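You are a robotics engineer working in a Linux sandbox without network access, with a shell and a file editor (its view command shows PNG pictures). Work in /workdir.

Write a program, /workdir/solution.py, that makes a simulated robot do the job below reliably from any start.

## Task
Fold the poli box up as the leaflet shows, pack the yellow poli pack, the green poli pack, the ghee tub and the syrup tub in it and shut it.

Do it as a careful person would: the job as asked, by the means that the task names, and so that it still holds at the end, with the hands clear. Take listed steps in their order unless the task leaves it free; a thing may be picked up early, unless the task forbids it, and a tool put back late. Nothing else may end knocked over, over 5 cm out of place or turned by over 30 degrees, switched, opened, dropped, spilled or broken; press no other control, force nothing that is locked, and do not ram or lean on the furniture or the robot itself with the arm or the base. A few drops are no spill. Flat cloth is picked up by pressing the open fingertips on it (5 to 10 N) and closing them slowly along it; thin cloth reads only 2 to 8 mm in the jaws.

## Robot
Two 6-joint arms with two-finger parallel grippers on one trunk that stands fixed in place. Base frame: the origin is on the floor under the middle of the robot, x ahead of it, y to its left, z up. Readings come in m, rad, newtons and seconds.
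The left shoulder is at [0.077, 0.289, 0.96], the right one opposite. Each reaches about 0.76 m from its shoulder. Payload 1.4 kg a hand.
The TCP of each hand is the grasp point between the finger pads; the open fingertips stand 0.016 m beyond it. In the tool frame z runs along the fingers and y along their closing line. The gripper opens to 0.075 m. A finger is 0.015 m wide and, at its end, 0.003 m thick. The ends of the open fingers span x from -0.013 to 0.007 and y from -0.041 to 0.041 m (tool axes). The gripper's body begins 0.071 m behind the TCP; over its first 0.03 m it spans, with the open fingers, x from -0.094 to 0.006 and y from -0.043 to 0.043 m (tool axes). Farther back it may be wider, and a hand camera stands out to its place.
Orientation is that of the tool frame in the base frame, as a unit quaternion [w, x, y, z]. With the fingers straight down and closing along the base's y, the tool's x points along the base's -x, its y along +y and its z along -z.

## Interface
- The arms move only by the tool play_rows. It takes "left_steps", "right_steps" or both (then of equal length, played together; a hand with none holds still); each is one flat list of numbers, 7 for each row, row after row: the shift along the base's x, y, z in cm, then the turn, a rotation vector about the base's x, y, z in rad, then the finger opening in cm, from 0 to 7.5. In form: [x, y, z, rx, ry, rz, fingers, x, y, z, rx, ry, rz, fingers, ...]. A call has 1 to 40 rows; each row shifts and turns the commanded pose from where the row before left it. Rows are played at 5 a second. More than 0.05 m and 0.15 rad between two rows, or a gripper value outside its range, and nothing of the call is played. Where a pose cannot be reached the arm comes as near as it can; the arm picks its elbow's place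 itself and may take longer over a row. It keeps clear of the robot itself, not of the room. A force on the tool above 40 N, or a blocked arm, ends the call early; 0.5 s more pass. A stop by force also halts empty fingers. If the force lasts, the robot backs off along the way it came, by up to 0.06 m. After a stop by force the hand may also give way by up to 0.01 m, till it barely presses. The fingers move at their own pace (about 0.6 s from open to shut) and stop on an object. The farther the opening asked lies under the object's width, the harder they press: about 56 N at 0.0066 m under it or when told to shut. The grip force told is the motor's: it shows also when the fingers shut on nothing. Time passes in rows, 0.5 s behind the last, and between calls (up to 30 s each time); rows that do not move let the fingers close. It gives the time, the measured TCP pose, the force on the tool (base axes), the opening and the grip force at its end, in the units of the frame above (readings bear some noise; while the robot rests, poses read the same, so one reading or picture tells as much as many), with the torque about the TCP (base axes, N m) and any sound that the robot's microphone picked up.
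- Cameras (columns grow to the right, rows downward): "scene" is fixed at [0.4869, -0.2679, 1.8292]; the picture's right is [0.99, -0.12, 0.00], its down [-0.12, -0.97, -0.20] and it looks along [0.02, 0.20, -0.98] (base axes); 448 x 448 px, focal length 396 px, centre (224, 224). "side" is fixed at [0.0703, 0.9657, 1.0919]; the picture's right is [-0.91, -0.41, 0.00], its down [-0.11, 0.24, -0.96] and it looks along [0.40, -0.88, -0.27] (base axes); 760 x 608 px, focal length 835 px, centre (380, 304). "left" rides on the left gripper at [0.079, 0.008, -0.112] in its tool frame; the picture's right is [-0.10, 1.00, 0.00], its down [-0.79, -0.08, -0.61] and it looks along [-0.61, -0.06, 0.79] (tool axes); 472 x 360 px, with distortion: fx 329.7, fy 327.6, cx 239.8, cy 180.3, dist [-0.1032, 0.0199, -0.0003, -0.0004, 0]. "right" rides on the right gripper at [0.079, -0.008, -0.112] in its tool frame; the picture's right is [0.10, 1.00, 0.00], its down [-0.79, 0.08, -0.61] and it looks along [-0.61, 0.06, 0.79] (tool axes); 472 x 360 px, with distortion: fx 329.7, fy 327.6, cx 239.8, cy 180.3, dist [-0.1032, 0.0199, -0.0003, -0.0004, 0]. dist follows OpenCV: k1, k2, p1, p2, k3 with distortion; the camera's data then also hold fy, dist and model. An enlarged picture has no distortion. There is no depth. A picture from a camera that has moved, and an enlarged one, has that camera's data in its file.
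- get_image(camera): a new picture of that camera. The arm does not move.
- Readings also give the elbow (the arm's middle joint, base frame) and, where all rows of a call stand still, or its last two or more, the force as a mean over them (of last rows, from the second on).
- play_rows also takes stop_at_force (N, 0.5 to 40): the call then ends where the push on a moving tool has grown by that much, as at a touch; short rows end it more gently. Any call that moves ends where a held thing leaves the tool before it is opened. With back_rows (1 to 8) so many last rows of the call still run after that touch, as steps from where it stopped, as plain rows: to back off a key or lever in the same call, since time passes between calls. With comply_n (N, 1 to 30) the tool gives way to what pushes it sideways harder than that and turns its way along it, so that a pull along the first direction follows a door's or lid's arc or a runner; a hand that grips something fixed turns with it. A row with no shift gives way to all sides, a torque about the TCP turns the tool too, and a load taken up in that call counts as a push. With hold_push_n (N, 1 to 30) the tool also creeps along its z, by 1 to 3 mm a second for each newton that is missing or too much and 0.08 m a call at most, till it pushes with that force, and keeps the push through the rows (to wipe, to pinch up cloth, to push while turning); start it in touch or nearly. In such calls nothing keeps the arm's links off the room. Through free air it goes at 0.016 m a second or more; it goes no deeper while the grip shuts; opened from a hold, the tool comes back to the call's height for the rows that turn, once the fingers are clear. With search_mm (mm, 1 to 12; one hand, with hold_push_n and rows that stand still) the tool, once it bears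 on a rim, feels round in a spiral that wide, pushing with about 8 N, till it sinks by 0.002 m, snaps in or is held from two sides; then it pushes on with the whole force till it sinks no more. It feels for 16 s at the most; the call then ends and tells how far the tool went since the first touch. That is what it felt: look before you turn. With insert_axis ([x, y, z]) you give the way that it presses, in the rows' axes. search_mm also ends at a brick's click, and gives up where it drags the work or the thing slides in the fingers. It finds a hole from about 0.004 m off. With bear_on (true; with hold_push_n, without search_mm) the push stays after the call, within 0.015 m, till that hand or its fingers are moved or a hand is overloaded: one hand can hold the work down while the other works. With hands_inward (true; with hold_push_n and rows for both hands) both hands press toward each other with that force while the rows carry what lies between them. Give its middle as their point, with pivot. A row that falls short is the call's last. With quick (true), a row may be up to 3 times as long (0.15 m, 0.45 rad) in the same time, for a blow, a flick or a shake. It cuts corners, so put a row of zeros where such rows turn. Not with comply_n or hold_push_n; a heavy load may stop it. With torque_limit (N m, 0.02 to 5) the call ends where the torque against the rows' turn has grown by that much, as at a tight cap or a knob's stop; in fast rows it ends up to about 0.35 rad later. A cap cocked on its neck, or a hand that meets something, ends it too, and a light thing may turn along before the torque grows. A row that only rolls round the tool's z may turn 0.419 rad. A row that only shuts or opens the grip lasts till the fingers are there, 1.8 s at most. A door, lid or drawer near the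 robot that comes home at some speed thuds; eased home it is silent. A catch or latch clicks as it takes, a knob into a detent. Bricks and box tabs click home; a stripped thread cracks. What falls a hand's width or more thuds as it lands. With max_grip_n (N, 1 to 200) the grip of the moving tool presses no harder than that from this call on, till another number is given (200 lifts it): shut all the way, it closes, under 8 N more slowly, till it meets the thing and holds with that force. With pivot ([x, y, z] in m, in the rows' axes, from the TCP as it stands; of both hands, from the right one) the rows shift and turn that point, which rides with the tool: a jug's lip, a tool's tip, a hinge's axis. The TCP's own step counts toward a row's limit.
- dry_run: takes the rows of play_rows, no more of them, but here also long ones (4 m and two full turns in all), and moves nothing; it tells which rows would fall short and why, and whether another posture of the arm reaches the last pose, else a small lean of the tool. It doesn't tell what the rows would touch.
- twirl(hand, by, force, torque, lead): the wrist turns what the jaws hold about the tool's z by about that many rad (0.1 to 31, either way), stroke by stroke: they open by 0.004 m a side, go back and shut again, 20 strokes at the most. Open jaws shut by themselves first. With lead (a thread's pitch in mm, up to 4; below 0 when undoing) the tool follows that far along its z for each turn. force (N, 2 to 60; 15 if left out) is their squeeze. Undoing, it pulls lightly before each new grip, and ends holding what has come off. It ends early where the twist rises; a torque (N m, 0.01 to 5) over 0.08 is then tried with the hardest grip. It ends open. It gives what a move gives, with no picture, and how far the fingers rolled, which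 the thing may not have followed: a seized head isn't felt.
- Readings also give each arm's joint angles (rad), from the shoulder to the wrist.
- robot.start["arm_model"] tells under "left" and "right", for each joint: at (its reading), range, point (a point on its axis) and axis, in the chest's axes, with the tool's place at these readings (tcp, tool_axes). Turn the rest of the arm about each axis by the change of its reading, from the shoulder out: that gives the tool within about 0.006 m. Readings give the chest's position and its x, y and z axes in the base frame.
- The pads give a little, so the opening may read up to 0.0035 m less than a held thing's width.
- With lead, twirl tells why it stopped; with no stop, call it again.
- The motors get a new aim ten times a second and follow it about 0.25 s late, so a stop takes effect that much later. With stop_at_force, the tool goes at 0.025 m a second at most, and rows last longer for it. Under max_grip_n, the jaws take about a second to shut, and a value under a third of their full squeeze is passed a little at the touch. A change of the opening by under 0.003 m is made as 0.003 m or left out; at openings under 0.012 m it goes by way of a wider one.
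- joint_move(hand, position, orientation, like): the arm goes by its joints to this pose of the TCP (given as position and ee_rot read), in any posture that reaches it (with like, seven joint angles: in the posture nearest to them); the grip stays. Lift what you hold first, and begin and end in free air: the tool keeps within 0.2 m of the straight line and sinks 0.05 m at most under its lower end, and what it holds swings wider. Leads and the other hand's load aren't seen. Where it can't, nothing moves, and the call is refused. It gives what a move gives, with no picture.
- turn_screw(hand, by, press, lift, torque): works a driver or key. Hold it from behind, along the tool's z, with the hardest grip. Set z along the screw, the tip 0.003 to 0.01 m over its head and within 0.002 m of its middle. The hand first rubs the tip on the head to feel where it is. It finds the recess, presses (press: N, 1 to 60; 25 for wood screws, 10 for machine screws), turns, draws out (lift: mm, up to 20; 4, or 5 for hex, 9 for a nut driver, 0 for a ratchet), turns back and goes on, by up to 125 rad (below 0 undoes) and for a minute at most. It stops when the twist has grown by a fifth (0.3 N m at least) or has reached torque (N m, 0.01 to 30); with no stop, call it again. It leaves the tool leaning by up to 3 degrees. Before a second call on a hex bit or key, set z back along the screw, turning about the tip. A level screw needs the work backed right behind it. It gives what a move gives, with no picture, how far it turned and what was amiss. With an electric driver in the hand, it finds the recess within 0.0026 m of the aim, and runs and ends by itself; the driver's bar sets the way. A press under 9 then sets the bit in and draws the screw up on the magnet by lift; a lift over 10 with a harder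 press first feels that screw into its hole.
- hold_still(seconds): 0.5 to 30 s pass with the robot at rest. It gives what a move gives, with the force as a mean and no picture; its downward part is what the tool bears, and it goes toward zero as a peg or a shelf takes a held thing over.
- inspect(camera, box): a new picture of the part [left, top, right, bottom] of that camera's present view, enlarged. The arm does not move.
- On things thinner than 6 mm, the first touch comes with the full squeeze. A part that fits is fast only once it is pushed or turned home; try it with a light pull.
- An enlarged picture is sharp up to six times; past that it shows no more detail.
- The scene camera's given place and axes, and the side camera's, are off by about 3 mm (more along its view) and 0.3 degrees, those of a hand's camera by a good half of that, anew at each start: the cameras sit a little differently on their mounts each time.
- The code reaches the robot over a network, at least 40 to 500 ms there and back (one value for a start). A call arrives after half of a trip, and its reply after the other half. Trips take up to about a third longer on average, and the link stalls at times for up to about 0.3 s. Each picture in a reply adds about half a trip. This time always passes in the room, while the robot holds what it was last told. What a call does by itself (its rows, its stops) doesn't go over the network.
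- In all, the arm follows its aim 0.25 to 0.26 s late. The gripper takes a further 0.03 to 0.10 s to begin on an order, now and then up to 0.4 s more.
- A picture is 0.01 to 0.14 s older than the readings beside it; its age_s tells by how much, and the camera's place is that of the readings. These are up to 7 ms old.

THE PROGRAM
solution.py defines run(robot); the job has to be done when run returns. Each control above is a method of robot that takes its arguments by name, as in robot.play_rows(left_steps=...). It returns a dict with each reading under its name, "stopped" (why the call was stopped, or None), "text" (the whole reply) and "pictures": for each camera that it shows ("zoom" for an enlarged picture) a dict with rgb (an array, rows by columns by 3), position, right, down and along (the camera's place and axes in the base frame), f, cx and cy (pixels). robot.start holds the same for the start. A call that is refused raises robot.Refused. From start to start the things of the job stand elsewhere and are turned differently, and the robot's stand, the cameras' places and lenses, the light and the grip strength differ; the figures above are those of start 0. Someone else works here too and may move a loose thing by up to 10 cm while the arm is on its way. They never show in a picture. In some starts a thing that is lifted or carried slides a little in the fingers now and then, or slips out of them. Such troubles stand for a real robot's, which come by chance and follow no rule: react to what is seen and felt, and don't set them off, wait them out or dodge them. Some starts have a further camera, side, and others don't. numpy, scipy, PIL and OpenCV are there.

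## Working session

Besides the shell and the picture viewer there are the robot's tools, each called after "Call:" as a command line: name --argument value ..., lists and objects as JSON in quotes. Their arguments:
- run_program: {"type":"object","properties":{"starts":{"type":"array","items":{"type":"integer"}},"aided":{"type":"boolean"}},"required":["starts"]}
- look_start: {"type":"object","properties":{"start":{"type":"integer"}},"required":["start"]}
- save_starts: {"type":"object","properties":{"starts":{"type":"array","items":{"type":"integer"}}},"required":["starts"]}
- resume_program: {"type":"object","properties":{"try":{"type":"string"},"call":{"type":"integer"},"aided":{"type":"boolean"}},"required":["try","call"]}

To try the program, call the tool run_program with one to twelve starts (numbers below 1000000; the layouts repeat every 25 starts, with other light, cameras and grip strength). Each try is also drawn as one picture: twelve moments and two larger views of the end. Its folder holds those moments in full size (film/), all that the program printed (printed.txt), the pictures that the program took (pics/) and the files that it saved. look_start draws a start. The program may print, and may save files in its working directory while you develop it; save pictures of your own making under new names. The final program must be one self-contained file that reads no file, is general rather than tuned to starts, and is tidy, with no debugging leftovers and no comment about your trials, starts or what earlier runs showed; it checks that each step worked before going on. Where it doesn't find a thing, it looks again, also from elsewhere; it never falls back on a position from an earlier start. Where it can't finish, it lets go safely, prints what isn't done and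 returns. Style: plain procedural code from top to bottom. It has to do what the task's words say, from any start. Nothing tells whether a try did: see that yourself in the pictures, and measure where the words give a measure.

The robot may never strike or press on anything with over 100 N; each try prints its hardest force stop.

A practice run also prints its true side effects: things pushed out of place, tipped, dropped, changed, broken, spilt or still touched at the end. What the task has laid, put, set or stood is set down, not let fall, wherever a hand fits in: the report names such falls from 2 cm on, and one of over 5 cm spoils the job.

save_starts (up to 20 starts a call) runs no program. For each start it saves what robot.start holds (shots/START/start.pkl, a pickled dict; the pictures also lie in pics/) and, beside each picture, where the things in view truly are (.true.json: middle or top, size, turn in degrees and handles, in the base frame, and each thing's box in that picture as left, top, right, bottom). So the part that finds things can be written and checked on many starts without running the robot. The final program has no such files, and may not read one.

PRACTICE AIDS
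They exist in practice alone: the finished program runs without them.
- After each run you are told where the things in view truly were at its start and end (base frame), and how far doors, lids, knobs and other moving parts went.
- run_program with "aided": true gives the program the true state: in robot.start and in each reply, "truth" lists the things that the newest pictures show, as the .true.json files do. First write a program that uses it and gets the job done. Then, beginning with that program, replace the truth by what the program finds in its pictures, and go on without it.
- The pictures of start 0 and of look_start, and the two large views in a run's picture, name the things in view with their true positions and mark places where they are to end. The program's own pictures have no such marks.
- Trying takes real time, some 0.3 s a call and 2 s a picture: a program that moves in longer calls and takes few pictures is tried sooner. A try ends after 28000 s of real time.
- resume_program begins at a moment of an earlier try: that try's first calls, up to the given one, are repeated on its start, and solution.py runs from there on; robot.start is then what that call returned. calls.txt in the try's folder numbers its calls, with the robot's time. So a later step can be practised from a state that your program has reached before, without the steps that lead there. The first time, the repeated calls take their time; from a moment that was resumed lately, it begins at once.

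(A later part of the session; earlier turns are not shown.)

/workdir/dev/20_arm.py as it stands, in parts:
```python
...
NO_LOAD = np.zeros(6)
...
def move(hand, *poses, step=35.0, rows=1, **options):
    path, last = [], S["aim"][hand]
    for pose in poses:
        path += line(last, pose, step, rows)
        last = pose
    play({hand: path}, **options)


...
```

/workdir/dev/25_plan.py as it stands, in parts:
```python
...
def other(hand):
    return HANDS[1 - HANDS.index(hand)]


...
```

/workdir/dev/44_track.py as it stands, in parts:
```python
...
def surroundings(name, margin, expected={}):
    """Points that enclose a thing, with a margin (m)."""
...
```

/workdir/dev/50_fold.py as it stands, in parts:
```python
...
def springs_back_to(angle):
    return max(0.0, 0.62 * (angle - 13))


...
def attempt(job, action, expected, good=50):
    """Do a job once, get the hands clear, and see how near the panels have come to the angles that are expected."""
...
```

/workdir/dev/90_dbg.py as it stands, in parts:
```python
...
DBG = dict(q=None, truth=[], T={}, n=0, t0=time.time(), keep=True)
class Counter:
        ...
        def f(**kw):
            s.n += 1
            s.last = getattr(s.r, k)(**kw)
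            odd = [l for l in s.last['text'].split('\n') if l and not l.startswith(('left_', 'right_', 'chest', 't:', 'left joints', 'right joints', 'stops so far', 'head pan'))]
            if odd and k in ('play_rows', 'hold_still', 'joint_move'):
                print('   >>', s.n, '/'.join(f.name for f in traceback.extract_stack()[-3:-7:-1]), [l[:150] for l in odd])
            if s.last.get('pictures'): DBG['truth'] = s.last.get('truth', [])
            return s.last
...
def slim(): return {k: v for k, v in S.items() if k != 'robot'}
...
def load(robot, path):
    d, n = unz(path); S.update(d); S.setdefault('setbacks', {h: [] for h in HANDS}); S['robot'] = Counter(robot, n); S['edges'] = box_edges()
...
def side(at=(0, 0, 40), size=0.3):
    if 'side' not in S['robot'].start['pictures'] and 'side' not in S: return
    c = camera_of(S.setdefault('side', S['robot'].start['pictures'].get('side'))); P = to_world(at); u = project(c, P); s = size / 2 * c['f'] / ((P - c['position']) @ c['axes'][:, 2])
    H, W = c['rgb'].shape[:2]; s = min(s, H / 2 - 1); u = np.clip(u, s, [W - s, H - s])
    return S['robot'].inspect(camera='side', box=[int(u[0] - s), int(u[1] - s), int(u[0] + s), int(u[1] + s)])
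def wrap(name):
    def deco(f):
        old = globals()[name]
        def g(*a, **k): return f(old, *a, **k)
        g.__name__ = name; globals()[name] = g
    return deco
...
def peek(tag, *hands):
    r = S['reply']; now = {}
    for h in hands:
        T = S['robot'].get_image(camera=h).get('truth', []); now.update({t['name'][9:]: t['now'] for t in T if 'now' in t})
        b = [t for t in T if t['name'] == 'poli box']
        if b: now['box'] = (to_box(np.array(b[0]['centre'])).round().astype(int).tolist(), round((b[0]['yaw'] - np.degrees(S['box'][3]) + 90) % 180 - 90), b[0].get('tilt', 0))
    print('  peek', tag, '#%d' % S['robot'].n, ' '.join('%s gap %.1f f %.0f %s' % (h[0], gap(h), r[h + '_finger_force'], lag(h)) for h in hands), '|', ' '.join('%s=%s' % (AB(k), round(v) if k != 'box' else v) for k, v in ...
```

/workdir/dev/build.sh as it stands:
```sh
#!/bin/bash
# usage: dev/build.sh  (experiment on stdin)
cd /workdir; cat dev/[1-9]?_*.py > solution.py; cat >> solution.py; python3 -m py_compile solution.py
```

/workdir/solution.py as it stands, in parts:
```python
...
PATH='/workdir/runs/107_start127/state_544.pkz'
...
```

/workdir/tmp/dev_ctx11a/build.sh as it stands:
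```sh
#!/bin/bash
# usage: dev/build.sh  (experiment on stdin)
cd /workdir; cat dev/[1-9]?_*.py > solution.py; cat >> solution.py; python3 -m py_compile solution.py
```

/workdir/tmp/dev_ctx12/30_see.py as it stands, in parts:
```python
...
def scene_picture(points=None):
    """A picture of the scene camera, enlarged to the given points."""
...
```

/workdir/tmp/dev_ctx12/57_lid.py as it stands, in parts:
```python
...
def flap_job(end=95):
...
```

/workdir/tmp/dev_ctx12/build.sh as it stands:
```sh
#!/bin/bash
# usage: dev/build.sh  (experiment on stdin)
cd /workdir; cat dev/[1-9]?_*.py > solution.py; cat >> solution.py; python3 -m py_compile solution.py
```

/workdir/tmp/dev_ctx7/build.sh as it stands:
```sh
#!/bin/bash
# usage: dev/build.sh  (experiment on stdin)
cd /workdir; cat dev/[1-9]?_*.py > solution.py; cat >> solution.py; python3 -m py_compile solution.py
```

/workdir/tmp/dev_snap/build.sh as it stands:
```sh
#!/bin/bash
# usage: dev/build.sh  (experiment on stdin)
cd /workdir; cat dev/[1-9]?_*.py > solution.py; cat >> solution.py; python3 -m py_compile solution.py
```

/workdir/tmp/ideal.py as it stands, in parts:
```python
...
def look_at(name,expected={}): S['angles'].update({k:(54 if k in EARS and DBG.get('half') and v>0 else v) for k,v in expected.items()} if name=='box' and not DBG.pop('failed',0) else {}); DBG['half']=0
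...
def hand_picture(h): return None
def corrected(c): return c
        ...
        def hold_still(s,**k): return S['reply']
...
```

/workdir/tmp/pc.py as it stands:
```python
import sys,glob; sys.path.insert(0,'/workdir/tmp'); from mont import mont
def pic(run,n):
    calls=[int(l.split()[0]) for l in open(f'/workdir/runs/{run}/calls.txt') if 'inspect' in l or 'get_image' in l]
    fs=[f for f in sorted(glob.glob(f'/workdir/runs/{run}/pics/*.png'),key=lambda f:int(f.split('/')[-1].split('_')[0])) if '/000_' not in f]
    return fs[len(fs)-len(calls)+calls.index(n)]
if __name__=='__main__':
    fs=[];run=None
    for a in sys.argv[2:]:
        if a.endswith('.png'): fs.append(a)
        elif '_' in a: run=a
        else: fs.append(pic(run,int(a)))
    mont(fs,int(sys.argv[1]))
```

```bash
cd /workdir && tmp/P runs/110_start127/log.txt; tail -32 runs/110_start127/calls.txt | head -5
```

```text
shut_lid BW=88 L=93 LF=87
 slide box [309, 79, 178] -> [349, 99, 168]
 see box #554 q0.93 d[-10, 0, 1] err[2, 0, 0] 
 ready [339, 99, 169] merit 44 l c5 [0, 141, 180] t12 r36 r c12 [0, 103, 38] t29 r65 cpu 5
 peek start #558 l lag [ 3 -4 3] -0d F [-18 18 6] | LF=46 L=10 BW=27 B=([2, 0, 0], 0, 0)
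 peek draw #560 l lag [ 2 -4 -1] -0d F [-4 4 2] | L=14 LF=46 BW=45 B=([2, 0, 0], 0, 0)
 peek draw #562 l lag [ 3 -6 -2] -1d F [-3 2 2] | LF=46 L=21 BW=71 B=([2, 0, 0], 0, 0)
 peek draw #564 l lag [ 1 -2 2] -0d F [ 2 0 -2] | LF=46 L=33 B=([2, 0, 0], 0, 0)
 peek draw #566 l lag [ 3 -3 0] -0d F [-6 3 1] | LF=46 L=66 B=([2, 0, 0], 0, 0)
 peek #571 l lag [ 3 -5 0] -1d F [-5 2 0] r lag [5 3 1] +0d F [-7 -4 -1] | LF=46 BW=90 L=68 B=([2, 0, 0], 0, 0)
 peek #574 l lag [ 2 -4 2] -0d F [-3 2 -1] r lag [5 3 1] +0d F [-7 -4 -1] | LF=46 BW=90 L=70 B=([2, 0, 0], 0, 0)
 peek #577 l lag [ 1 -1 1] +0d F [ 1 2 -2] r lag [ 4 -1 3] -0d F [-7 -4 -1] | BW=90 LF=47 L=70 B=([2, 0, 0], 0, 0)
 peek #580 l lag [ 2 -1 0] -0d F [-3 3 -1] r lag [ 4 -1 2] -0d F [-7 -6 -1] | BW=90 LF=57 L=72 B=([2, 0, 0], 0, 0)
 peek #583 l lag [ 2 -1 0] +0d F [ 0 6 -3] r lag [ 6 -1 1] -0d F [-8 -9 0] | BW=90 LF=63 L=75 B=([2, 0, 0], 0, 0)
 peek #586 l lag [ 3 -4 0] -0d F [-1 10 -4] r lag [7 1 1] +0d F [ -9 -13 -1] | BW=88 LF=75 L=78 B=([2, 0, 0], 0, 0)
 peek #589 l lag [ 3 -6 -1] -0d F [ 1 14 -4] r lag [8 3 1] +1d F [ -8 -15 -1] | BW=86 LF=95 L=80 B=([2, -1, 0], 0, 0)
 peek #592 l lag [ 3 -6 -2] -1d F [-2 13 -2] r lag [8 3 1] +1d F [ -8 -16 -1] | BW=86 LF=95 L=84 B=([2, -1, 0], 0, 0)
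 peek #595 l lag [ 3 -6 1] -1d F [-6 14 -2] r lag [8 2 1] +0d F [-11 -17 -1] | BW=87 LF=95 L=88 B=([2, -1, 0], 0, 0)
 peek #598 l lag [2 4 1] +1d F [-3 3 -1] r lag [4 0 2] -0d F [-7 -6 -1] | BW=87 LF=90 L=89 B=([2, -2, 0], 0, 0)
 peek #601 l lag [ 3 -3 -1] -1d F [ 0 -1 -1] r lag [6 2 1] +0d F [-8 -4 -1] | BW=87 LF=90 L=89 B=([1, -2, 0], 0, 0)
 peek #604 l lag [ 3 -5 -3] -2d F [-3 0 -1] r lag [6 1 1] +0d F [-8 -4 -1] | BW=87 LF=90 L=89 B=([1, -2, 0], 0, 0)
 peek #607 l lag [ 2 -6 -9] -2d F [ 0 0 -2] r lag [6 2 0] +0d F [-9 -4 -1] | BW=87 LF=87 L=92 B=([1, -2, 0], 0, 0)
 peek #610 l lag [ 3 -6 -6] -2d F [-2 1 -5] r lag [6 2 0] +0d F [-10 -6 0] | BW=88 LF=85 L=94 B=([1, -2, 0], 0, 0)
 see box #615 q0.93 d[0, 2, 0] err[1, -1, 0] BW=87 L=95 LF=87
@615 done t=2040 real=1007
584 2007.8 s play_rows
585 2007.9 s get_image
586 2008.2 s get_image
587 2009.5 s play_rows
588 2009.6 s get_image
```

```bash
cd /workdir; grep -n -E '^(55[4-9]|5[67][0-9]|580) ' runs/107_start127/calls.txt | cut -d: -f2 | tr '\n' ';'; ls runs/107_start127/film; cat runs/107_start127/printed.txt | head -5
```

```text
554 1965.3 s inspect;555 1974.5 s play_rows;556 1974.7 s inspect;557 1976.3 s play_rows;558 1985.0 s play_rows;559 1986.9 s play_rows;560 1994.4 s play_rows;561 1995.8 s play_rows;562 1997.1 s play_rows;563 1998.3 s play_rows;564 1999.6 s play_rows;565 2000.8 s play_rows;566 2002.3 s play_rows;567 2003.6 s play_rows;568 2004.8 s play_rows;569 2006.1 s play_rows;570 2007.5 s play_rows;571 2009.5 s play_rows;572 2010.7 s play_rows;573 2012.0 s play_rows;574 2013.3 s play_rows;575 2014.5 s play_rows;576 2018.0 s play_rows;577 2019.6 s play_rows;578 2025.1 s play_rows;579 2032.0 s play_rows;580 2032.1 s inspect;00_0s.png
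01_45s.png
02_133s.png
03_229s.png
04_379s.png
05_622s.png
06_954s.png
07_1179s.png
08_1459s.png
09_1803s.png
10_2351s.png
11_2772s.png
```

```bash
cd /workdir && sed -n 1,313p dev/44_track.py | grep -n '^def ' ; sed -n '/^def track_box/,/^def locate/p' dev/44_track.py | head -120; sed -n '/^def measure/,$p' dev/44_track.py; grep -n -A12 '^def lid_state\|^def on_lid' dev/57_lid.py
```

```text
8:def tints(cam, blur=0.8):
15:def fluting(cam):
27:def edge_image(cam, blur):
33:def probe(image, cam, points):
39:def search(score, pose, reach, spin, size):
49:def screened(points, eye, solids):
59:def box_edges():
72:def edge_frames(angles):
78:def wall_closed(angles):
82:def edge_probes(angles, cam, width):
107:def contrast(image, cam, probes, fluted):
116:def agreement(image, cam, angles, width):
124:def fit_box(cam, image, doubts):
147:def borne_by(names):
156:def track_box(cam, expected, reach, spin):
200:def hue_of(name, cam):
209:def locate(name, cam, pose, reach, spin):
238:def surroundings(name, margin, expected={}):
247:def place_of(name):
251:def views(name, expected):
264:def measure(name, cam, reach, spin, expected={}):
282:def look_at(name, expected={}):
295:def recover(reason):
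302:def make_sure(name):
def track_box(cam, expected, reach, spin):
    """Find the box near where it was, and the angles of the panels that were to change. Tells what share of its edges shows."""
    sharp, soft = edge_image(cam, 0.7), edge_image(cam, 1.3)
    before, loose = dict(S["angles"]), borne_by(expected)

    def fit(angles):
        return 1.35 * agreement(soft, cam, angles, 2.0).sum()

    def find_pose(reach, spin, skip):
        shown, _, probes, fluted = edge_probes(S["angles"], cam, 2.5)
        kept = np.flatnonzero(~np.isin(np.array(list(PANELS))[S["edges"][2][shown]], skip))
        kept = kept[np.arange(len(kept)) % max(4, len(kept) // 40) < 4]

        def score(poses):
            return contrast(soft, cam, placed(probes[:, kept].reshape(-1, 3), poses).reshape(len(poses), 3, -1, 3), fluted[kept]).sum(1)

        if len(kept) > 20:
            S["box"] = search(score, S["box"], reach, spin, 0.35)[0]

    def choices(name):
        low, high, step = SWEEPS.get(name, (-78 * (name in EARS), 112, 3))
        return [{}] + [{name: a} for a in np.arange(low, high, step) if name in expected or abs(a - S["angles"][name]) < 14]

    def settle(states):
        S["angles"] = max(({**S["angles"], **state} for state in states), key=lambda angles: fit(angles) - sum(
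            abs(a - S["angles"][name]) / (30 if name in expected else 5) for name, a in angles.items()))

    S["angles"].update(expected)
    find_pose(reach, spin, loose)
    settle({k: before[k] + (v - before[k]) * s for k, v in expected.items()} for s in np.linspace(1, 0, 25))
    if "lid" in expected:
        settle({**a, **b} for a in choices("back wall")[::5] for b in choices("lid")[::4])
    if "lid flap" in expected:
        settle({**a, **b} for a in choices("back wall") for b in choices("lid flap") if abs(a.get("back wall", 0) - S["angles"]["back wall"]) < 14)
    raised = [name for name in PANELS if name in expected or abs(before[name]) > 10]
    for names in (raised, expected):
        for name in names:
            settle(choices(name))
    find_pose(0.008, 2, [])
    locked = dict.fromkeys([*FRONT, *EARS[:2]], 90.0) if wall_closed(S["angles"]) else {}
    S["angles"].update(locked)
    return fit_box(cam, sharp, {name: 10 if name in expected else 3 for name in raised if name not in locked})


def hue_of(name, cam):
    """How much (0 to 1) each pixel has the colour of the tray or of one of the goods."""
    r, g, b = tints(cam)
    hue = {"tray": (g - r - 0.05) / 0.3, "yellow poli pack": (np.minimum(r, g) - b - 0.45) / 0.5,
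           "green poli pack": (g - np.maximum(r, b) - 0.05) / 0.35, "ghee tub": (r + b - 2 * g + 0.1 + np.minimum(r - g, 0)) / 0.7,
           "syrup tub": (b - g - np.maximum(r - g, 0) - 0.05) / 0.4}[name]
    return np.clip(hue, 0, 1), b


def locate(name, cam, pose, reach, spin):
def measure(name, cam, reach, spin, expected={}):
    """Take note of where a picture shows a thing. Tells whether it does."""
    start, angles = place_of(name), dict(S["angles"])
    if name == "box":
        quality = track_box(cam, expected, reach, spin) - 0.3
        pose, S["box"] = S["box"], start
    else:
        pose, quality = locate(name, cam, start, reach, spin)
        quality -= 0.43 * (name == "tray")
    if quality < 0.27:
        S["angles"] = angles
    elif name in GOODS:
        S["goods"][name] = pose
    else:
        shift(name, pose)
    return quality >= 0.27


def look_at(name, expected={}):
    """Measure anew where a thing is; of the box, also how the panels stand that were expected to change."""
    start, before = place_of(name), dict(S["angles"])
    for cam, reach, spin in views(name, expected):
        if measure(name, cam, reach, spin, expected):
            if reach > 0.1 or np.linalg.norm((place_of(name) - start) * WAY) > 0.024:
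                found, S["angles"] = S["angles"], before
                if not measure(name, *next(views(name, expected)), expected):
                    S["angles"] = found
            return
    raise Trouble("the " + name + " is not to be seen")


def recover(reason):
    """After a setback, get the hands clear and see whether the tray has moved."""
    print("setback:", reason)
    let_go()
    look_at("tray")


def make_sure(name):
    """With a hand over it, see that nobody has moved the box or the tray."""
    cam = corrected(scene_picture(surroundings(name, 0.02)))
    if name == "box":
        scores = agreement(edge_image(cam, 1.3), cam, S["angles"], 2.5)
        gone = (scores < 0).sum() > 30 + (scores > 0).sum()
    else:
        near = locate(name, cam, S[name], 0.008, 2)[1]
        gone = near < 0.7 and locate(name, cam, S[name], 0.11, 20)[1] > max(0.4, near + 0.2)
    S["alarms"] = (S["alarms"] + 1) * gone
    if S["alarms"] == 1:
        raise Setback("the " + name + " has been moved")
3:def lid_state(total):
4-    """How the back wall and the lid share a push that brings the lid to this angle from the table."""
5-    wall, lid = S["angles"]["back wall"], S["angles"]["lid"]
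6-    first = min(1.0, (total - wall - lid) / (90 - wall + 11 + 0.6 * lid))
7-    return {"back wall": wall + (90 - wall) * first, "lid": total - wall - (90 - wall) * first}
8-
9-
10:def on_lid(x, length, state):
11-    """A point on the outside of the lid, so far from its crease, and the way in which it is pushed shut."""
12-    R, t = panel_frames({**S["angles"], **state})["lid"]
13-    return R @ [x, 144.6 + length, 0] + t, R[:, 2]
14-
15-
16-def lid_stroke(x, axes, totals):
17-    """The shut fingers take the lid by its end and push it over."""
18-    def pose(total, share, off=0.0):
19-        length = np.interp(total, (90, 150), (195, 120)) if total > 90 else 223
20-        point, normal = on_lid(x, length, lid_state(total))
21-        tip = point + axes[:, 2] * 28 * (total <= 90) + EY * (5 + off)
22-        return tool(tip, axes, 0, force=normal * share * TORQUE * 180 / length)
```

```bash
cd /workdir && sed -n '/^def edge_probes/,/^def fit_box/p' dev/44_track.py; sed -n '/^def scene_picture/,/^def corrected/p' dev/30_see.py dev/40_cal.py | head -50
```

```text
def edge_probes(angles, cam, width):
    """Which edge points show, the way across them in the picture, for each two pale points and a dark one, and which are fluted.

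    A cut edge that faces the camera is a dark line. A face is paler than the room beyond it, and than a face that looks up less.
    """
    points, out, face, next_face = edge_frames(angles)
    view = to_box(cam["position"]) - points
    view /= np.linalg.norm(view, axis=1)[:, None]
    across = cross(cross(face, out), view)
    across *= (np.sign((across * out).sum(1)) / np.linalg.norm(across, axis=1))[:, None]
    cut, facing_eye = S["edges"][3] < 0, (face * view).sum(1)
    up = np.sign(facing_eye) * face[:, 2] > 0.3
    ridge = ~cut & (facing_eye < 0) & ((face * next_face).sum(1) < 0.85) & (up | ((next_face * view).sum(1) > 0))
    dark = cut & ((out * view).sum(1) > 0.45)
    pale = ~dark & (np.abs(facing_eye) > 0.2) & (cut | ridge) & (up | (points[:, 2] > 60))
    points = points + (face * np.sign(facing_eye)[:, None] + out * ridge[:, None]) * (pale * CARD / 2)[:, None]
    buried = np.isin(S["edges"][2], [list(PANELS).index(name) for name in EARS[:2]]) & wall_closed(angles)
    frames, shown = panel_frames(angles), np.flatnonzero((dark | pale) & ~buried)
    solids = [SHELF, *S["room"].values(), *others(None), *(slab(name, frames) for name in PANELS)]
    shown = shown[~screened(to_world(points[shown]), cam["position"], solids)]
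    offsets = np.where(dark[shown, None], [-1.5 - width, 1.5 + width, 0], [-width, -width, width])
    fluted = dark & (np.abs(S["edges"][1][:, 0]) > 0.8) & ((out * view).sum(1) > 0.7)
    return shown, across[shown], points[shown] + offsets.T[..., None] * across[shown], fluted[shown]


def contrast(image, cam, probes, fluted):
    """How clearly (0 to 1) edges show at probes; less than 0 where there is none, and 0 where they are hidden."""
    values = probe(image, cam, probes)
    one, two, dark = np.moveaxis(values + np.roll(values, 1, -2), -3, 0) / 2  # neighbours even out the flutes
    step = np.maximum((one + two) / 2 - dark, 0)[..., :2].sum(-1) / 1.5
    step /= step + 0.15
    return np.nan_to_num(np.where(fluted, 0.3 * step + 1.3 * dark[..., 2] - 0.45, step - 0.25))


def agreement(image, cam, angles, width):
    """How well the box's edges agree with a picture, point by point; edges that fall together count once."""
    _, _, probes, fluted = edge_probes(angles, cam, width)
    middles = to_world(probes.mean(0))
    seen = project(cam, middles) * np.linalg.norm(cam["position"] - S["box"][:3]) / cam["f"] / MM
    return contrast(image, cam, to_world(probes), fluted) / np.exp(-squares(seen, seen) / 9).sum(1)


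def fit_box(cam, image, doubts):
def scene_picture(points=None):
    """A picture of the scene camera, enlarged to the given points."""
    if points is None:
        cam = camera_of(S["robot"].get_image(camera="scene")["pictures"]["scene"])
    else:
        uv = project(S["scene"], points)
        size = S["scene"]["rgb"].shape[0]
        half = int(np.clip((uv.max(0) - uv.min(0)).max() / 2 + 6, size / 12, size / 2))
        u, v = np.clip((uv.max(0) + uv.min(0)) / 2, half, size - half).astype(int).tolist()
        reply = S["robot"].inspect(camera="scene", box=[u - half, v - half, u + half, v + half])
        cam = camera_of(reply["pictures"]["zoom"])
    return dict(cam, hidden=robot_mask(cam))


def slopes(cam, blur=0.8):
    """The gradient of the logarithm of the blue channel, in which card stands out against wood."""
    gy, gx = np.gradient(ndimage.gaussian_filter(np.log(cam["rgb"][..., 2].astype(np.float32) + 20), blur))
    gx[cam["hidden"]] = gy[cam["hidden"]] = 0
    return gx, gy


PLAN = (0.0, -0.8, 0.003, 334, 534)  # the table plan: x and y of its corner, m a cell, cells along x and y


def plan_points(z):
    x, y = np.meshgrid(np.arange(PLAN[3]), np.arange(PLAN[4]), indexing="ij")
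    return np.stack([PLAN[0] + x * PLAN[2], PLAN[1] + y * PLAN[2], np.full(x.shape, z)], -1)


def plan_view(cam, z):
    """The picture laid on the level plane at height z."""
    uv = project(cam, plan_points(z)).astype(np.float32)
    return cv2.remap(np.ascontiguousarray(cam["rgb"]), uv[..., 0], uv[..., 1], cv2.INTER_LINEAR).astype(np.float32)


def find_blank(cam, table):
    """Search the whole table for the flat blank's outline. Gives its pose and how well it fits."""
    view = plan_view(cam, table + CARD * MM)
    pale = ndimage.gaussian_filter(np.log((view[..., 2] + 8) / (view[..., 0] + 8)) + 0.4 * np.log(view[..., 1] + 8), 0.7)
    dark = ndimage.binary_dilation(view.max(2) < 40, iterations=1)
    gx, gy = np.gradient(pale)
    weight = ~dark / np.sqrt(gx ** 2 + gy ** 2 + 0.04 ** 2)
    gx, gy = (np.pad(g * weight, 140).astype(np.float32) for g in (gx, gy))
    points, normals = flat_edges()
    best = (-1.0, None)
    for degrees in np.arange(-180, 180, 2.0):
        M = turn(EZ, degrees)
        cells, n = np.round(points @ M.T * MM / PLAN[2]).astype(int) + 140, normals @ M.T
        score = 0
        for g, k in ((gx, 0), (gy, 1)):
```

```bash
cd /workdir && cat > tmp/x4.py <<'E'
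def capture(tag, hand):
    cams = [corrected(scene_picture(surroundings("box", 0.02))), corrected(hand_picture(hand)), corrected(hand_picture(other(hand)))]
    peek(tag, hand); side((0,-60,60),0.3)
    open(f'cap_{tag}.pkz', 'wb').write(zlib.compress(pickle.dumps((slim(), cams)), 1))
@wrap('tuck_flap')
def _(f, hand, tuck, backing, last):
    if 'sab' not in DBG:
        DBG['sab'] = 1
        move(hand, tuck[0], step=5); capture('A', hand)
        move(hand, *tuck[-4:], step=5); peek('pressed', hand); side((0,-60,60),0.3)
        move(hand, (*tuck[-1][:3], NO_LOAD), tuck[0], step=6); capture('B', hand)
    DBG['on'] = 1
    r = f(hand, tuck, backing, last); DBG['on'] = 0
    print('tuck', r); peek('pressed', hand)
    move(hand, (*tuck[-1][:3], NO_LOAD), tuck[0], step=6); capture('C', hand)
    return r
@wrap('play')
def _(f, paths, *a, **k):
    f(paths, *a, **k)
    if DBG.get('on'): peek('', *paths)
def run(robot):
    sys.stdout = open('log.txt', 'w', buffering=1)
    load(robot, PATH)
    try: attempt(shut_job, shut_lid, {"back wall": 88.0, "lid": 93.0, "lid flap": 87.0}, 44)
    except Exception: traceback.print_exc(file=sys.stdout)
E
(echo "PATH='/workdir/runs/107_start127/state_544.pkz'"; cat tmp/x4.py) | dev/build.sh
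```

```text
(no output)
```

Call:
resume_program --try "107_start127" --call 544 --aided true

```text
start 127: the program ran to its end; ended at 2052 s after 82 calls; force stops 0; side effects: poli tray was pushed out of place; picture: runs/111_start127/film.png
truly, at the start (base frame, m): poli box middle [0.31, 0.237, 0.741], turned 46.0 degrees; poli pack middle [0.545, 0.028, 0.757], turned -34.0 degrees; poli box inside top [0.309, 0.238, 0.743], turned 46.0 degrees; poli pack middle [0.5, -0.038, 0.757], turned -34.0 degrees; ghee tub middle [0.415, -0.083, 0.759], turned -34.0 degrees; syrup tub middle [0.49, -0.134, 0.759], turned -34.0 degrees; poli box front wall middle [0.398, 0.153, 0.741], turned to -0.0 degrees (shut 90.0, open 0.0); poli box wall top middle [0.417, 0.134, 0.741], turned to -0.0 degrees (shut 90.0, open 0.0); poli box left side middle [0.23, 0.154, 0.741], turned to 0.0 degrees (shut 90.0, open 0.0); poli box inner wall middle [0.437, 0.116, 0.741], turned to 0.0 degrees (shut 90.0, open 0.0); poli box right side middle [0.391, 0.321, 0.741], turned to 0.0 degrees (shut 90.0, open 0.0); poli box left front ear middle [0.319, 0.069, 0.741], turned to -0.0 degrees (shut 90.0, open 0.0); poli box right front ear middle [0.479, 0.236, 0.741], turned to -0.0 degrees (shut 90.0, open 0.0); poli box back wall middle [0.223, 0.321, 0.741], turned to -0.0 degrees (shut 90.0, open 0.0); poli box right back ear middle [0.304, 0.404, 0.741], turned to 0.0 degrees (shut 90.0, open 0.0); box leaflet middle [0.572, 0.423, 0.873], turned -45.0 degrees
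truly, at the end (base frame, m): poli box middle [0.338, 0.101, 0.741], turned 169.0 degrees; poli pack middle [0.281, 0.101, 0.756], turned -102.0 degrees; poli box inside top [0.337, 0.1, 0.743], turned 169.0 degrees; poli pack middle [0.337, 0.102, 0.756], turned -101.0 degrees; ghee tub middle [0.39, 0.12, 0.758], turned 141.0 degrees; syrup tub middle [0.374, 0.049, 0.758], turned 141.0 degrees; poli box lid flap middle [0.326, 0.04, 0.969], turned to 32.6 degrees (shut 90.0, open 0.0)
truly, parts that move: poli box front wall turns from 90 (shut) to 0 (open) degrees: -0 at the start, -0 to 89.4 on the way, 89.4 at the end; poli box wall top turns from 90 (shut) to 0 (open) degrees: -0 at the start, -0 to 90.6 on the way, 90.4 at the end; poli box left side turns from 90 (shut) to 0 (open) degrees: 0 at the start, 0 to 90.4 on the way, 89.2 at the end; poli box inner wall turns from 90 (shut) to 0 (open) degrees: 0 at the start, 0 to 88.7 on the way, 88.7 at the end; poli box right side turns from 90 (shut) to 0 (open) degrees: 0 at the start, 0 to 89.2 on the way, 89.2 at the end; poli box left front ear turns from 90 (shut) to 0 (open) degrees: -0 at the start, -0 to -0 on the way, -0 at the end; poli box right front ear turns from 90 (shut) to 0 (open) degrees: -0 at the start, -0 to -0 on the way, -0 at the end; poli box back wall turns from 90 (shut) to 0 (open) degrees: -0 at the start, -0 to 90.5 on the way, 57.4 at the end
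```

```bash
cd /workdir; tmp/P runs/111_start127/log.txt
```

```text
shut_lid BW=88 L=93 LF=87
 slide box [309, 79, 178] -> [349, 99, 168]
 see box #554 q0.94 d[-10, 0, 1] err[2, 0, 0] 
 ready [339, 99, 169] merit 44 l c5 [0, 141, 181] t12 r36 r c12 [0, 103, 38] t29 r65 cpu 4
 peek A #566 l lag [ 3 -4 0] -1d F [-4 1 0] | LF=46 BW=90 L=69 B=([2, 0, 0], 0, 0)
 peek pressed #568 l lag [ 1 -5 2] -1d F [ -4 2 -10] | BW=90 LF=14 L=88 B=([2, 0, 0], 0, 0)
 peek B #573 l lag [ 2 -5 -1] -1d F [-1 2 0] | LF=32 BW=86 L=73 B=([2, 0, 0], 0, 0)
 peek #576 l lag [ 2 -5 -1] -1d F [-1 2 0] r lag [5 3 2] +0d F [-9 -5 -1] | LF=32 BW=86 L=73 B=([2, 0, 0], 0, 0)
 peek #579 l lag [ 1 -4 1] -1d F [-2 1 0] r lag [5 3 2] +0d F [-9 -6 -1] | LF=32 BW=86 L=75 B=([2, 0, 0], 0, 0)
 peek #582 l lag [0 0 0] +1d F [0 2 0] r lag [5 3 2] +0d F [-9 -6 -2] | BW=86 LF=39 L=76 B=([2, 0, 0], 0, 0)
 peek #585 l lag [0 7 1] +2d F [ 0 2 -1] r lag [4 0 2] -0d F [-8 -7 -1] | BW=89 LF=42 L=76 B=([1, 0, 0], 0, 0)
 peek #588 l lag [ 2 3 -1] +0d F [-2 4 -2] r lag [ 4 -2 3] -1d F [ -9 -10 -1] | BW=90 LF=42 L=77 B=([2, -2, 0], 0, 0)
 peek #591 l lag [ 1 -2 0] -0d F [ 1 9 -3] r lag [ 5 -1 3] -0d F [ -8 -12 -1] | BW=90 LF=42 L=78 B=([2, -2, 0], 0, 0)
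 peek #594 l lag [ 2 -6 -1] -1d F [-2 13 -4] r lag [8 1 3] -0d F [-10 -16 -1] | BW=87 LF=42 L=81 B=([3, -2, 0], 0, 0)
 peek #597 l lag [ 0 -6 -2] -1d F [-1 13 -2] r lag [7 1 3] -0d F [-10 -17 -1] | BW=87 LF=42 L=86 B=([3, -2, 0], 0, 0)
 peek #600 l lag [ 0 -6 4] -2d F [ 1 12 -5] r lag [6 1 3] -0d F [ -9 -16 -1] | BW=87 LF=32 L=90 B=([3, -2, 0], 0, 0)
 peek #603 l lag [0 3 4] +1d F [ 1 2 -3] r lag [ 5 -2 3] -1d F [-9 -8 -1] | BW=90 LF=29 L=88 B=([2, -2, 0], 0, 0)
 peek #606 l lag [ 2 -4 0] -1d F [ 1 0 -2] r lag [5 2 1] +0d F [-10 -6 -1] | BW=89 LF=34 L=86 B=([2, -2, 0], 0, 0)
 peek #609 l lag [ 2 -5 -2] -1d F [-1 0 -1] r lag [7 2 0] +0d F [-11 -6 -1] | BW=88 LF=35 L=86 B=([2, -2, 0], 0, 0)
 peek #612 l lag [ 2 -7 -5] -2d F [ 0 0 -4] r lag [7 3 1] +0d F [-10 -5 -1] | BW=90 LF=28 L=87 B=([2, -2, 0], 0, 0)
 peek #615 l lag [ 1 -6 2] -2d F [ 0 0 -10] r lag [6 3 2] +0d F [-9 -6 -1] | BW=90 LF=13 L=89 B=([2, -2, 0], 0, 0)
tuck True
 peek pressed #616 l lag [ 1 -6 2] -2d F [ 0 0 -10] | BW=90 LF=13 L=89 B=([2, -2, 0], 0, 0)
 peek C #621 l lag [ 1 -5 -1] -1d F [ 3 0 -1] | LF=30 BW=85 L=74 B=([2, -2, 0], 0, 0)
 see box #626 q0.86 d[-1, 2, 0] err[0, 0, 0] BW=56 L=48 LF=32(33)
@626 done t=2052 real=107
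```

```bash
cd /workdir && sed -n '22,$p' dev/57_lid.py; for r in runs/107_start*; do echo $(basename $r) $(grep -A12 -E '^(pinch_and_turn|roll_and_hold) LF' $r/log.txt | grep -E 'ready|see box.*LF=' | sed -E 's/.*merit/m/; s/.*LF=/LF=/; s/cpu.*//' | head -4); done
```

```text
        return tool(tip, axes, 0, force=normal * share * TORQUE * 180 / length)

    rest = S["angles"]["back wall"] + S["angles"]["lid"]
    return [pose(totals[0], 0, 25)] + [pose(a, 0.8) for a in totals[1:]], [pose(a, 0.3) for a in totals[-2:3:-1]] + [pose(65, 0, 30)]


def lid_job(end=130):
    totals = np.linspace(S["angles"]["back wall"] + S["angles"]["lid"], end, 9)
    works = []
    for x in (-50, 0, 50):
        for roll in range(0, 360, 45):
            for lean in (-30, 0, 30):
                for tilt in (0, 20):
                    strokes = lid_stroke(x, turn(EX, -tilt) @ turn(EY, lean) @ turn(EZ, roll) @ DOWN, totals)
                    works += [(abs(lean) / 6 + abs(x) / 25 + tilt / 10, hand, strokes[0], strokes) for hand in HANDS]
    states = [lid_state(a) for a in totals]
    places = [(abs(x) / 30, x, y) for x in (-40, 0, 40) for y in (-50, -30, -10)]
    return works, sweeping(states, ("lid", "lid flap")), holds_at(places, 12), sweeping(states), *states[::2]


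def roll_stroke(name, tip, way, flip, end, yielding={}):
    """The fingers take a panel and turn it about its crease; the panels that bear it give way to the angles given."""
    rest, last = S["angles"][name], springs_back_to(end)

    def state(angle, share):
        return {name: angle, **{k: S["angles"][k] + (v - S["angles"][k]) * share for k, v in yielding.items()}}

    def pose(angle, share=0.0, opening=0.0, back=0.0):
        return pinching(name, tip, way, flip, opening, back, **state(angle, share))

    fold, back = np.linspace((rest, 0), (end, 1), 13)[1:], np.linspace((end, 1), (last, 0), 7)[1:]
    strokes = ([pose(rest, 0, 45, 40), pose(rest, 0, 45), pose(rest)], [pose(*a) for a in fold], [pose(*a) for a in back],
               [pose(last, 0, 25), pose(last, 0, 25, 40)])
    return strokes, strokes[0][:2] + strokes[1][1::2] + strokes[3][1:], [state(*a) for a in [(rest, 0)] * 2 + [*fold[1::2], (last, 0)]]


def base_places():
    return [(0, x, y) for x in (-50, 0, 50) for y in (-55, -20, 20)]


def wing_job(name, end=164):
    sx, works = np.sign(PANELS[name][1][0]), []
    for lean in (6, 12, 18):
        strokes, keys, states = roll_stroke(name, (sx * 119, 294), -90 - sx * lean, -sx, end)
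        works += [(abs(lean - 12) / 3, hand, keys, strokes) for hand in HANDS]
    return works, sweeping(states, (name, "lid"), ("lid flap",)), holds_at(base_places(), 10), sweeping(states), *states[::3]


def flap_job(end=95):
    works = []
    for x in (-40, 0, 40):
        for flip in (-1, 1):
            for lean in (-30, -15, 0, 15, 30):
                strokes, keys, states = roll_stroke("lid flap", (x, 344), lean - 90, flip, end, {"back wall": S["angles"]["back wall"] - 15})
                works += [(abs(lean) / 6 + abs(x) / 25, hand, keys, strokes) for hand in HANDS]
    return works, sweeping(states, ("lid flap", "lid")), holds_at(base_places(), 10), sweeping(states), *states[::3]


def push_lid(hand, strokes, hold):
    push, back = strokes
    take_hold(hold)
    travel(hand, push[0], 110)
    work(hand, push[1:] + back, hold, 10)


def fold_lid():
    for name in handiest(["back wall"], 14, None):
        attempt(lambda: tilt_job(name, 70), pinch_and_turn, {name: 22.0, "lid": 0.0})
    for name in handiest(["back wall"], 32, None):
        attempt(lid_job, push_lid, {name: 40.0, "lid": 16.0}, 42)
    for name in handiest(WINGS, 89, wing_job):
        attempt(lambda: wing_job(name), roll_and_hold, {name: 93.0, "lid flap": -7.0})
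    for name in handiest(["lid flap"], 43, None):
        attempt(flap_job, pinch_and_turn, {name: 50.0})
107_start124 m 68 r c0 [-114, -118, 30] t1 r113 l c2 [60, 190, 5] t0 r-80 m 67 l c0 [115, -118, 30] t2 r86 r c3 [0, 125, 6] t21 r0 m 55 l c4 [40, 280, 166] t60 r55 r c1 [-50, 20, 5] t0 r41 LF=46(47)
107_start125 m 69 r c0 [-100, -125, 31] t1 r81 l c1 [0, 190, 5] t0 r0 m 58 r c5 [-101, 125, 31] t14 r-86 l c1 [60, 260, 5] t0 r0 m 56 l c12 [122, 123, 30] t1 r-76 r c2 [-60, -180, 5] t0 r-41 m 62 l c0 [0, 280, 166] t55 r45 r c1 [-50, 20, 5] t0 r42
107_start126 m 69 r c0 [-103, -125, 31] t1 r94 l c1 [60, 190, 5] t0 r0 m 69 r c0 [-92, 10, 23] t24 r105 None
107_start127 m 53 r c0 [-102, -125, 31] t1 r112 l c2 [60, 190, 5] t0 r38 m 53 r c2 [-40, 280, 166] t57 r54 l c0 [50, 20, 5] t0 r0
107_start128 m 63 r c0 [-114, -118, 30] t1 r109 l c2 [60, 190, 5] t0 r-79 m 62 l c5 [-66, 112, 32] t13 r108 r c3 [-60, -180, 6] t21 r-5 LF=-11(-7) m 68 l c0 [0, 285, 161] t58 r26 r c2 [0, 20, 6] t21 r0
107_start129 m 68 r c0 [-100, -125, 31] t1 r103 l c2 [60, 190, 5] t0 r38 m 69 r c0 [-92, -25, 23] t24 r107 None m 57 l c2 [0, 285, 160] t55 r46 r c2 [0, 20, 6] t21 r0 LF=47(47)
107_start130 m 68 l c0 [-100, -135, 31] t1 r-83 r c2 [-60, 190, 5] t0 r41 m 51 l c2 [0, 275, 171] t52 r82 r c0 [-50, 20, 5] t0 r0
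107_start131 m 68 l c0 [-96, -135, 31] t2 r-77 r c2 [-60, 190, 5] t0 r41 m 57 r c0 [-99, 135, 31] t2 r-63 l c1 [-60, -180, 5] t0 r0 m 66 l c0 [115, -117, 30] t2 r101 r c4 [0, 125, 6] t21 r-39 m 56 r c2 [0, 287, 159] t55 r26 l c1 [50, 20, 5] t0 r-41
107_start132
107_start133 m 69 r c0 [-100, -125, 31] t1 r105 l c1 [0, 190, 5] t0 r0
107_start134 m 69 l c0 [-121, -125, 30] t2 r-111 r c1 [-60, 260, 5] t0 r0 m 66 l c0 [115, -118, 30] t1 r109 r c4 [-60, 125, 6] t21 r41 LF=-12(-7) m 69 l c0 [0, 281, 166] t57 r-11 r c1 [-50, -20, 5] t0 r-41
107_start135 m 68 r c0 [-115, -117, 30] t1 r110 l c2 [60, 190, 5] t0 r-80 m 68 l c0 [-115, 117, 30] t1 r105 r c2 [60, -180, 5] t0 r40 m 60 l c4 [40, 281, 166] t54 r43 r c0 [-50, -20, 5] t0 r0 LF=55(47)
```

```bash
cd /workdir && sed -n '/^PANELS/,/^def /p' dev/10_geom.py | head -50
```

```text
PANELS = {
    "base": (None, (0, 96.5), -EX, both_halves([(91.5, -96.5), (91.5, 96.5)])),
    "left side": ("base", (-91.5, 0), EY, mirrored(SIDE)),
    "right side": ("base", (91.5, 0), -EY, SIDE),
    "left front ear": ("left side", (0, -93.3), -EX, mirrored(FRONT_EAR)),
    "right front ear": ("right side", (0, -93.3), -EX, FRONT_EAR),
    "left back ear": ("left side", (0, 93.3), EX, mirrored(BACK_EAR)),
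    "right back ear": ("right side", (0, 93.3), EX, BACK_EAR),
    "front wall": ("base", (0, -96.5), -EX, both_halves([(92.9, -144.5), (92.9, -96.5)])),
    "wall top": ("front wall", (0, -144.5), -EX, both_halves([(88.6, -151.5), (89, -144.5)])),
    "inner wall": ("wall top", (0, -151.5), -EX, both_halves(
        [(32.5, -198), (34, -201), (66, -201), (67.5, -198), (85.8, -198), (88.6, -151.5)])),
    "back wall": ("base", (0, 96.5), EX, both_halves([(91.5, 96.5), (91.5, 144.6)])),
    "lid": ("back wall", (0, 144.6), EX, both_halves([(87, 144.6), (87, 327.6)])),
    "left lid wing": ("lid", (-87, 0), EY, mirrored(WING)),
    "right lid wing": ("lid", (87, 0), -EY, WING),
    "lid flap": ("lid", (0, 327.6), EX, both_halves([(82, 327.6), (70.6, 367.5)])),
}
SIDES, WINGS = ("left side", "right side"), ("left lid wing", "right lid wing")
EARS = [name for name in PANELS if name.endswith("ear")]
FRONT, BACK = ("front wall", "wall top", "inner wall"), ("back wall", "lid")
SLOTS = [[(x - 18.5, -92.7), (x - 18.5, -88), (x + 18.5, -88), (x + 18.5, -92.7)] for x in (-50.5, 50.5)]


def panel_frames(angles):
```

```bash
cd /workdir && tmp/L runs/101_start113/log.txt | grep -v 'hardest press' | sed -n '/== shut/,$p' | grep -v 'slide\|tray' | cut -c1-150 | tail -12;  tmp/L runs/101_start122/log.txt | grep -v 'hardest press' | sed -n '/== shut/,$p' | cut -c1-150 | tail -12; tmp/L runs/107_start131/log.txt | grep -v 'hardest press' | sed -n '/== shut/,$p' | cut -c1-150 | head -12; python3 tmp/pc.py 3 111_start127 567 569 574 562 563 570 571 618 619
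```

```text
 see box #640 q0.33 NO d[0, 0, 0] err[-33, 104, 10] BW=51 L=50 LF=71
 see box #641 WIDE q0.88 d[28, -110, -10] err[-5, -6, 0] LS=93 BW=55 L=49 LLW=87 LF=86
 see box #642 q0.89 d[0, 0, 0] err[-5, -6, 0] BW=53 L=50 LF=87
shut_lid BW=88 L=93 LF=87
 ready [381, -79, 17] merit 53 r c10 [0, 11, 180] t20 r19 l c3 [0, 103, 38] t26 r42
 see box #701 q0.95 d[-1, -9, 2] err[-4, -5, -1] RS=92 BW=87 L=95 LF=87
@701 stage shut the box t=2239 real=1710
 drag lag [13 4 0] +2d F [ -7 10 -11]
 see box #711 q0.95 d[7, 7, 4] err[-3, -6, 0] 
setback: the pinch missed
 see box #721 q0.95 d[0, 0, 0] err[-3, -6, 0] 
END 741 real 1765 LS=91 RS=92 LFE=90 RFE=90 LBE=88 RBE=89 FW=90 WT=90 IW=90 BW=87 L=95 LLW=84 RLW=96 LF=87
 see tray #523 q0.95 d[2, 5, 0]
 slide box [328, 391, 210] -> [348, 171, 170]
 see box #533 q0.98 d[-4, 0, 0] err[0, 0, 0] 
 ready [343, 170, 170] merit 54 l c0 [0, 132, 188] t0 r30 r c12 [0, 103, 38] t29 r72 cpu 9
 see box #577 q0.92 d[-2, -13, -1] err[1, 0, 1] BW=55 L=50 LF=53(27)
shut_lid BW=88 L=93 LF=87
 ready [341, 158, 170] merit 50 l c0 [0, 6, 179] t2 r16 r c12 [0, 103, 38] t29 r72
 see box #604 q0.67 d[4, 12, 0] err[0, 0, 0] BW=90 L=87 LF=58(-29)
@604 stage shut the box t=1956 real=1437
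 slide tray [690, -212, 40] -> [610, -72, 40]
 see tray #614 q0.94 d[6, -2, -1]
END 614 real 1452 LS=91 RS=92 LFE=90 RFE=90 LBE=91 RBE=89 FW=90 WT=90 IW=90 BW=90 L=87 LLW=90 RLW=91 LF=58
== shut the box
shut_lid BW=88 L=93 LF=87
 slide box [313, 349, 184] -> [333, 309, 174]
 see box #554 q0.99 d[-5, 4, 0] err[-1, 0, -1] 
 ready [328, 313, 174] merit 34 l c0 [0, 139, 192] t10 r23 r c9 [0, 103, 38] t16 r94
 >> 568 tuck_flap/shut_lid/attempt/_ ['stopped in row 3 (right hand): the arm was blocked; the commanded pose is now the measured one']
setback: stopped in row 3 (right hand): the arm was blocked; the commanded pose is now the measured one
 see tray #578 q1.00 d[0, 0, 0]
 see box #579 q0.92 d[1, 2, 0] err[0, 1, 0] BW=55 L=36(43) RLW=98(92) LF=56(59)
shut_lid BW=88 L=93 LF=87
 slide box [329, 315, 173] -> [349, 275, 213]
 see box #589 q0.97 d[-8, -2, -1] err[-2, 0, 0] LLW=91 RLW=93 LF=52(59)Traceback (most recent call last):
  File "/workdir/tmp/pc.py", line 11, in <module>
    else: fs.append(pic(run,int(a)))
                    ~~~^^^^^^^^^^^^
  File "/workdir/tmp/pc.py", line 5, in pic
    return fs[len(fs)-len(calls)+calls.index(n)]
                                 ~~~~~~~~~~~^^^
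ValueError: 567 is not in list
```

View /workdir/tmp/a.png

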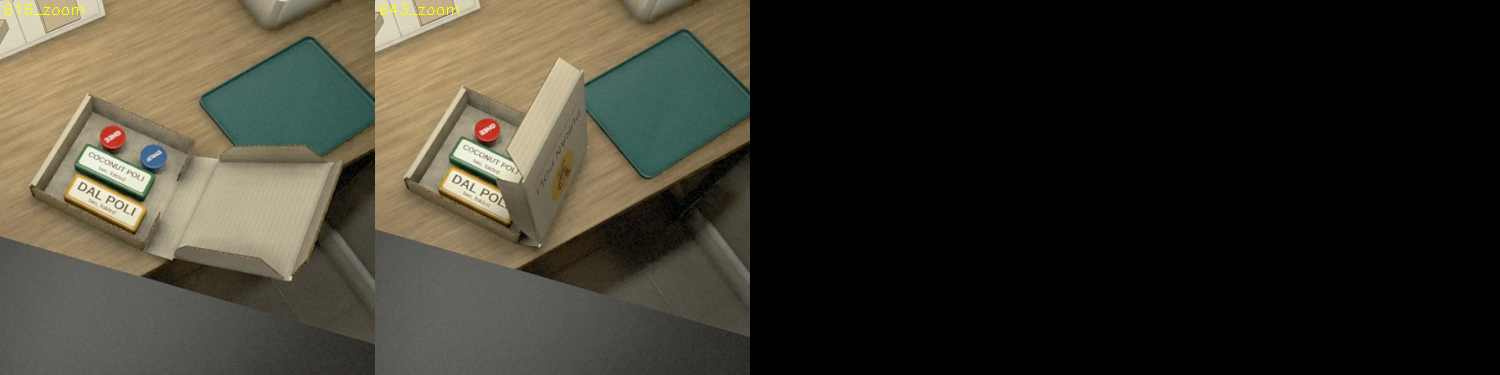

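```bash
cd /workdir && cat > tmp/x5.py <<'E'
def capture(tag, hand):
    cams = [corrected(scene_picture(surroundings("box", 0.02))), corrected(hand_picture(hand)), corrected(hand_picture(other(hand)))]
    peek(tag, hand); side((0,-60,60),0.3)
    open(f'cap_{tag}.pkz', 'wb').write(zlib.compress(pickle.dumps((slim(), cams)), 1))
@wrap('tuck_flap')
def _(f, hand, tuck, backing, last):
    DBG['on'] = 1
    r = f(hand, tuck, backing, last); DBG['on'] = 0
    print('tuck', r); peek('pressed', hand)
    move(hand, (*tuck[-1][:3], NO_LOAD), tuck[0], step=6); capture('C', hand)
    return r
@wrap('play')
def _(f, paths, *a, **k):
    f(paths, *a, **k)
    if DBG.get('on'): peek('', *paths)
def run(robot):
    sys.stdout = open('log.txt', 'w', buffering=1)
    load(robot, PATH)
    try:
        attempt(lambda: flap_job(END)[:2], pinch_and_turn, {"lid flap": springs_back_to(END - 7)})
        attempt(shut_job, shut_lid, {"back wall": 88.0, "lid": 93.0, "lid flap": 87.0}, 44)
        for _ in range(2): robot.hold_still(seconds=30)
        look_at('box', {"back wall": 88.0, "lid": 93.0, "lid flap": 87.0})
    except Exception: traceback.print_exc(file=sys.stdout)
E
(echo "PATH='/workdir/runs/107_start127/state_544.pkz'; END=135"; cat tmp/x5.py) | dev/build.sh
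```

```text
(no output)
```

Call:
resume_program --try "107_start127" --call 544 --aided true

```text
start 127: the program ran to its end; ended at 2173 s after 94 calls; force stops 0; side effects: poli tray was pushed out of place; picture: runs/112_start127/film.png
truly, at the start (base frame, m): poli box middle [0.31, 0.237, 0.741], turned 46.0 degrees; poli pack middle [0.545, 0.028, 0.757], turned -34.0 degrees; poli box inside top [0.309, 0.238, 0.743], turned 46.0 degrees; poli pack middle [0.5, -0.038, 0.757], turned -34.0 degrees; ghee tub middle [0.415, -0.083, 0.759], turned -34.0 degrees; syrup tub middle [0.49, -0.134, 0.759], turned -34.0 degrees; poli box front wall middle [0.398, 0.153, 0.741], turned to -0.0 degrees (shut 90.0, open 0.0); poli box wall top middle [0.417, 0.134, 0.741], turned to -0.0 degrees (shut 90.0, open 0.0); poli box left side middle [0.23, 0.154, 0.741], turned to 0.0 degrees (shut 90.0, open 0.0); poli box inner wall middle [0.437, 0.116, 0.741], turned to 0.0 degrees (shut 90.0, open 0.0); poli box right side middle [0.391, 0.321, 0.741], turned to 0.0 degrees (shut 90.0, open 0.0); poli box left front ear middle [0.319, 0.069, 0.741], turned to -0.0 degrees (shut 90.0, open 0.0); poli box right front ear middle [0.479, 0.236, 0.741], turned to -0.0 degrees (shut 90.0, open 0.0); poli box back wall middle [0.223, 0.321, 0.741], turned to -0.0 degrees (shut 90.0, open 0.0); poli box right back ear middle [0.304, 0.404, 0.741], turned to 0.0 degrees (shut 90.0, open 0.0); box leaflet middle [0.572, 0.423, 0.873], turned -45.0 degrees
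truly, at the end (base frame, m): poli pack middle [0.299, 0.154, 0.756], turned -98.0 degrees; poli box inside top [0.356, 0.156, 0.743], turned 172.0 degrees; poli pack middle [0.355, 0.159, 0.756], turned -98.0 degrees; ghee tub middle [0.407, 0.18, 0.758], turned 144.0 degrees; syrup tub middle [0.395, 0.107, 0.758], turned 144.0 degrees
truly, parts that move: poli box front wall turns from 90 (shut) to 0 (open) degrees: -0 at the start, -0 to 89.4 on the way, 89.4 at the end; poli box wall top turns from 90 (shut) to 0 (open) degrees: -0 at the start, -0 to 90.6 on the way, 90.3 at the end; poli box left side turns from 90 (shut) to 0 (open) degrees: 0 at the start, 0 to 90.4 on the way, 90.1 at the end; poli box inner wall turns from 90 (shut) to 0 (open) degrees: 0 at the start, 0 to 88.8 on the way, 88.8 at the end; poli box right side turns from 90 (shut) to 0 (open) degrees: 0 at the start, 0 to 89.5 on the way, 89.5 at the end; poli box left front ear turns from 90 (shut) to 0 (open) degrees: -0 at the start, -0 to -0 on the way, -0 at the end; poli box right front ear turns from 90 (shut) to 0 (open) degrees: -0 at the start, -0 to -0 on the way, -0 at the end; poli box back wall turns from 90 (shut) to 0 (open) degrees: -0 at the start, -0 to 90.5 on the way, 88.9 at the end
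```

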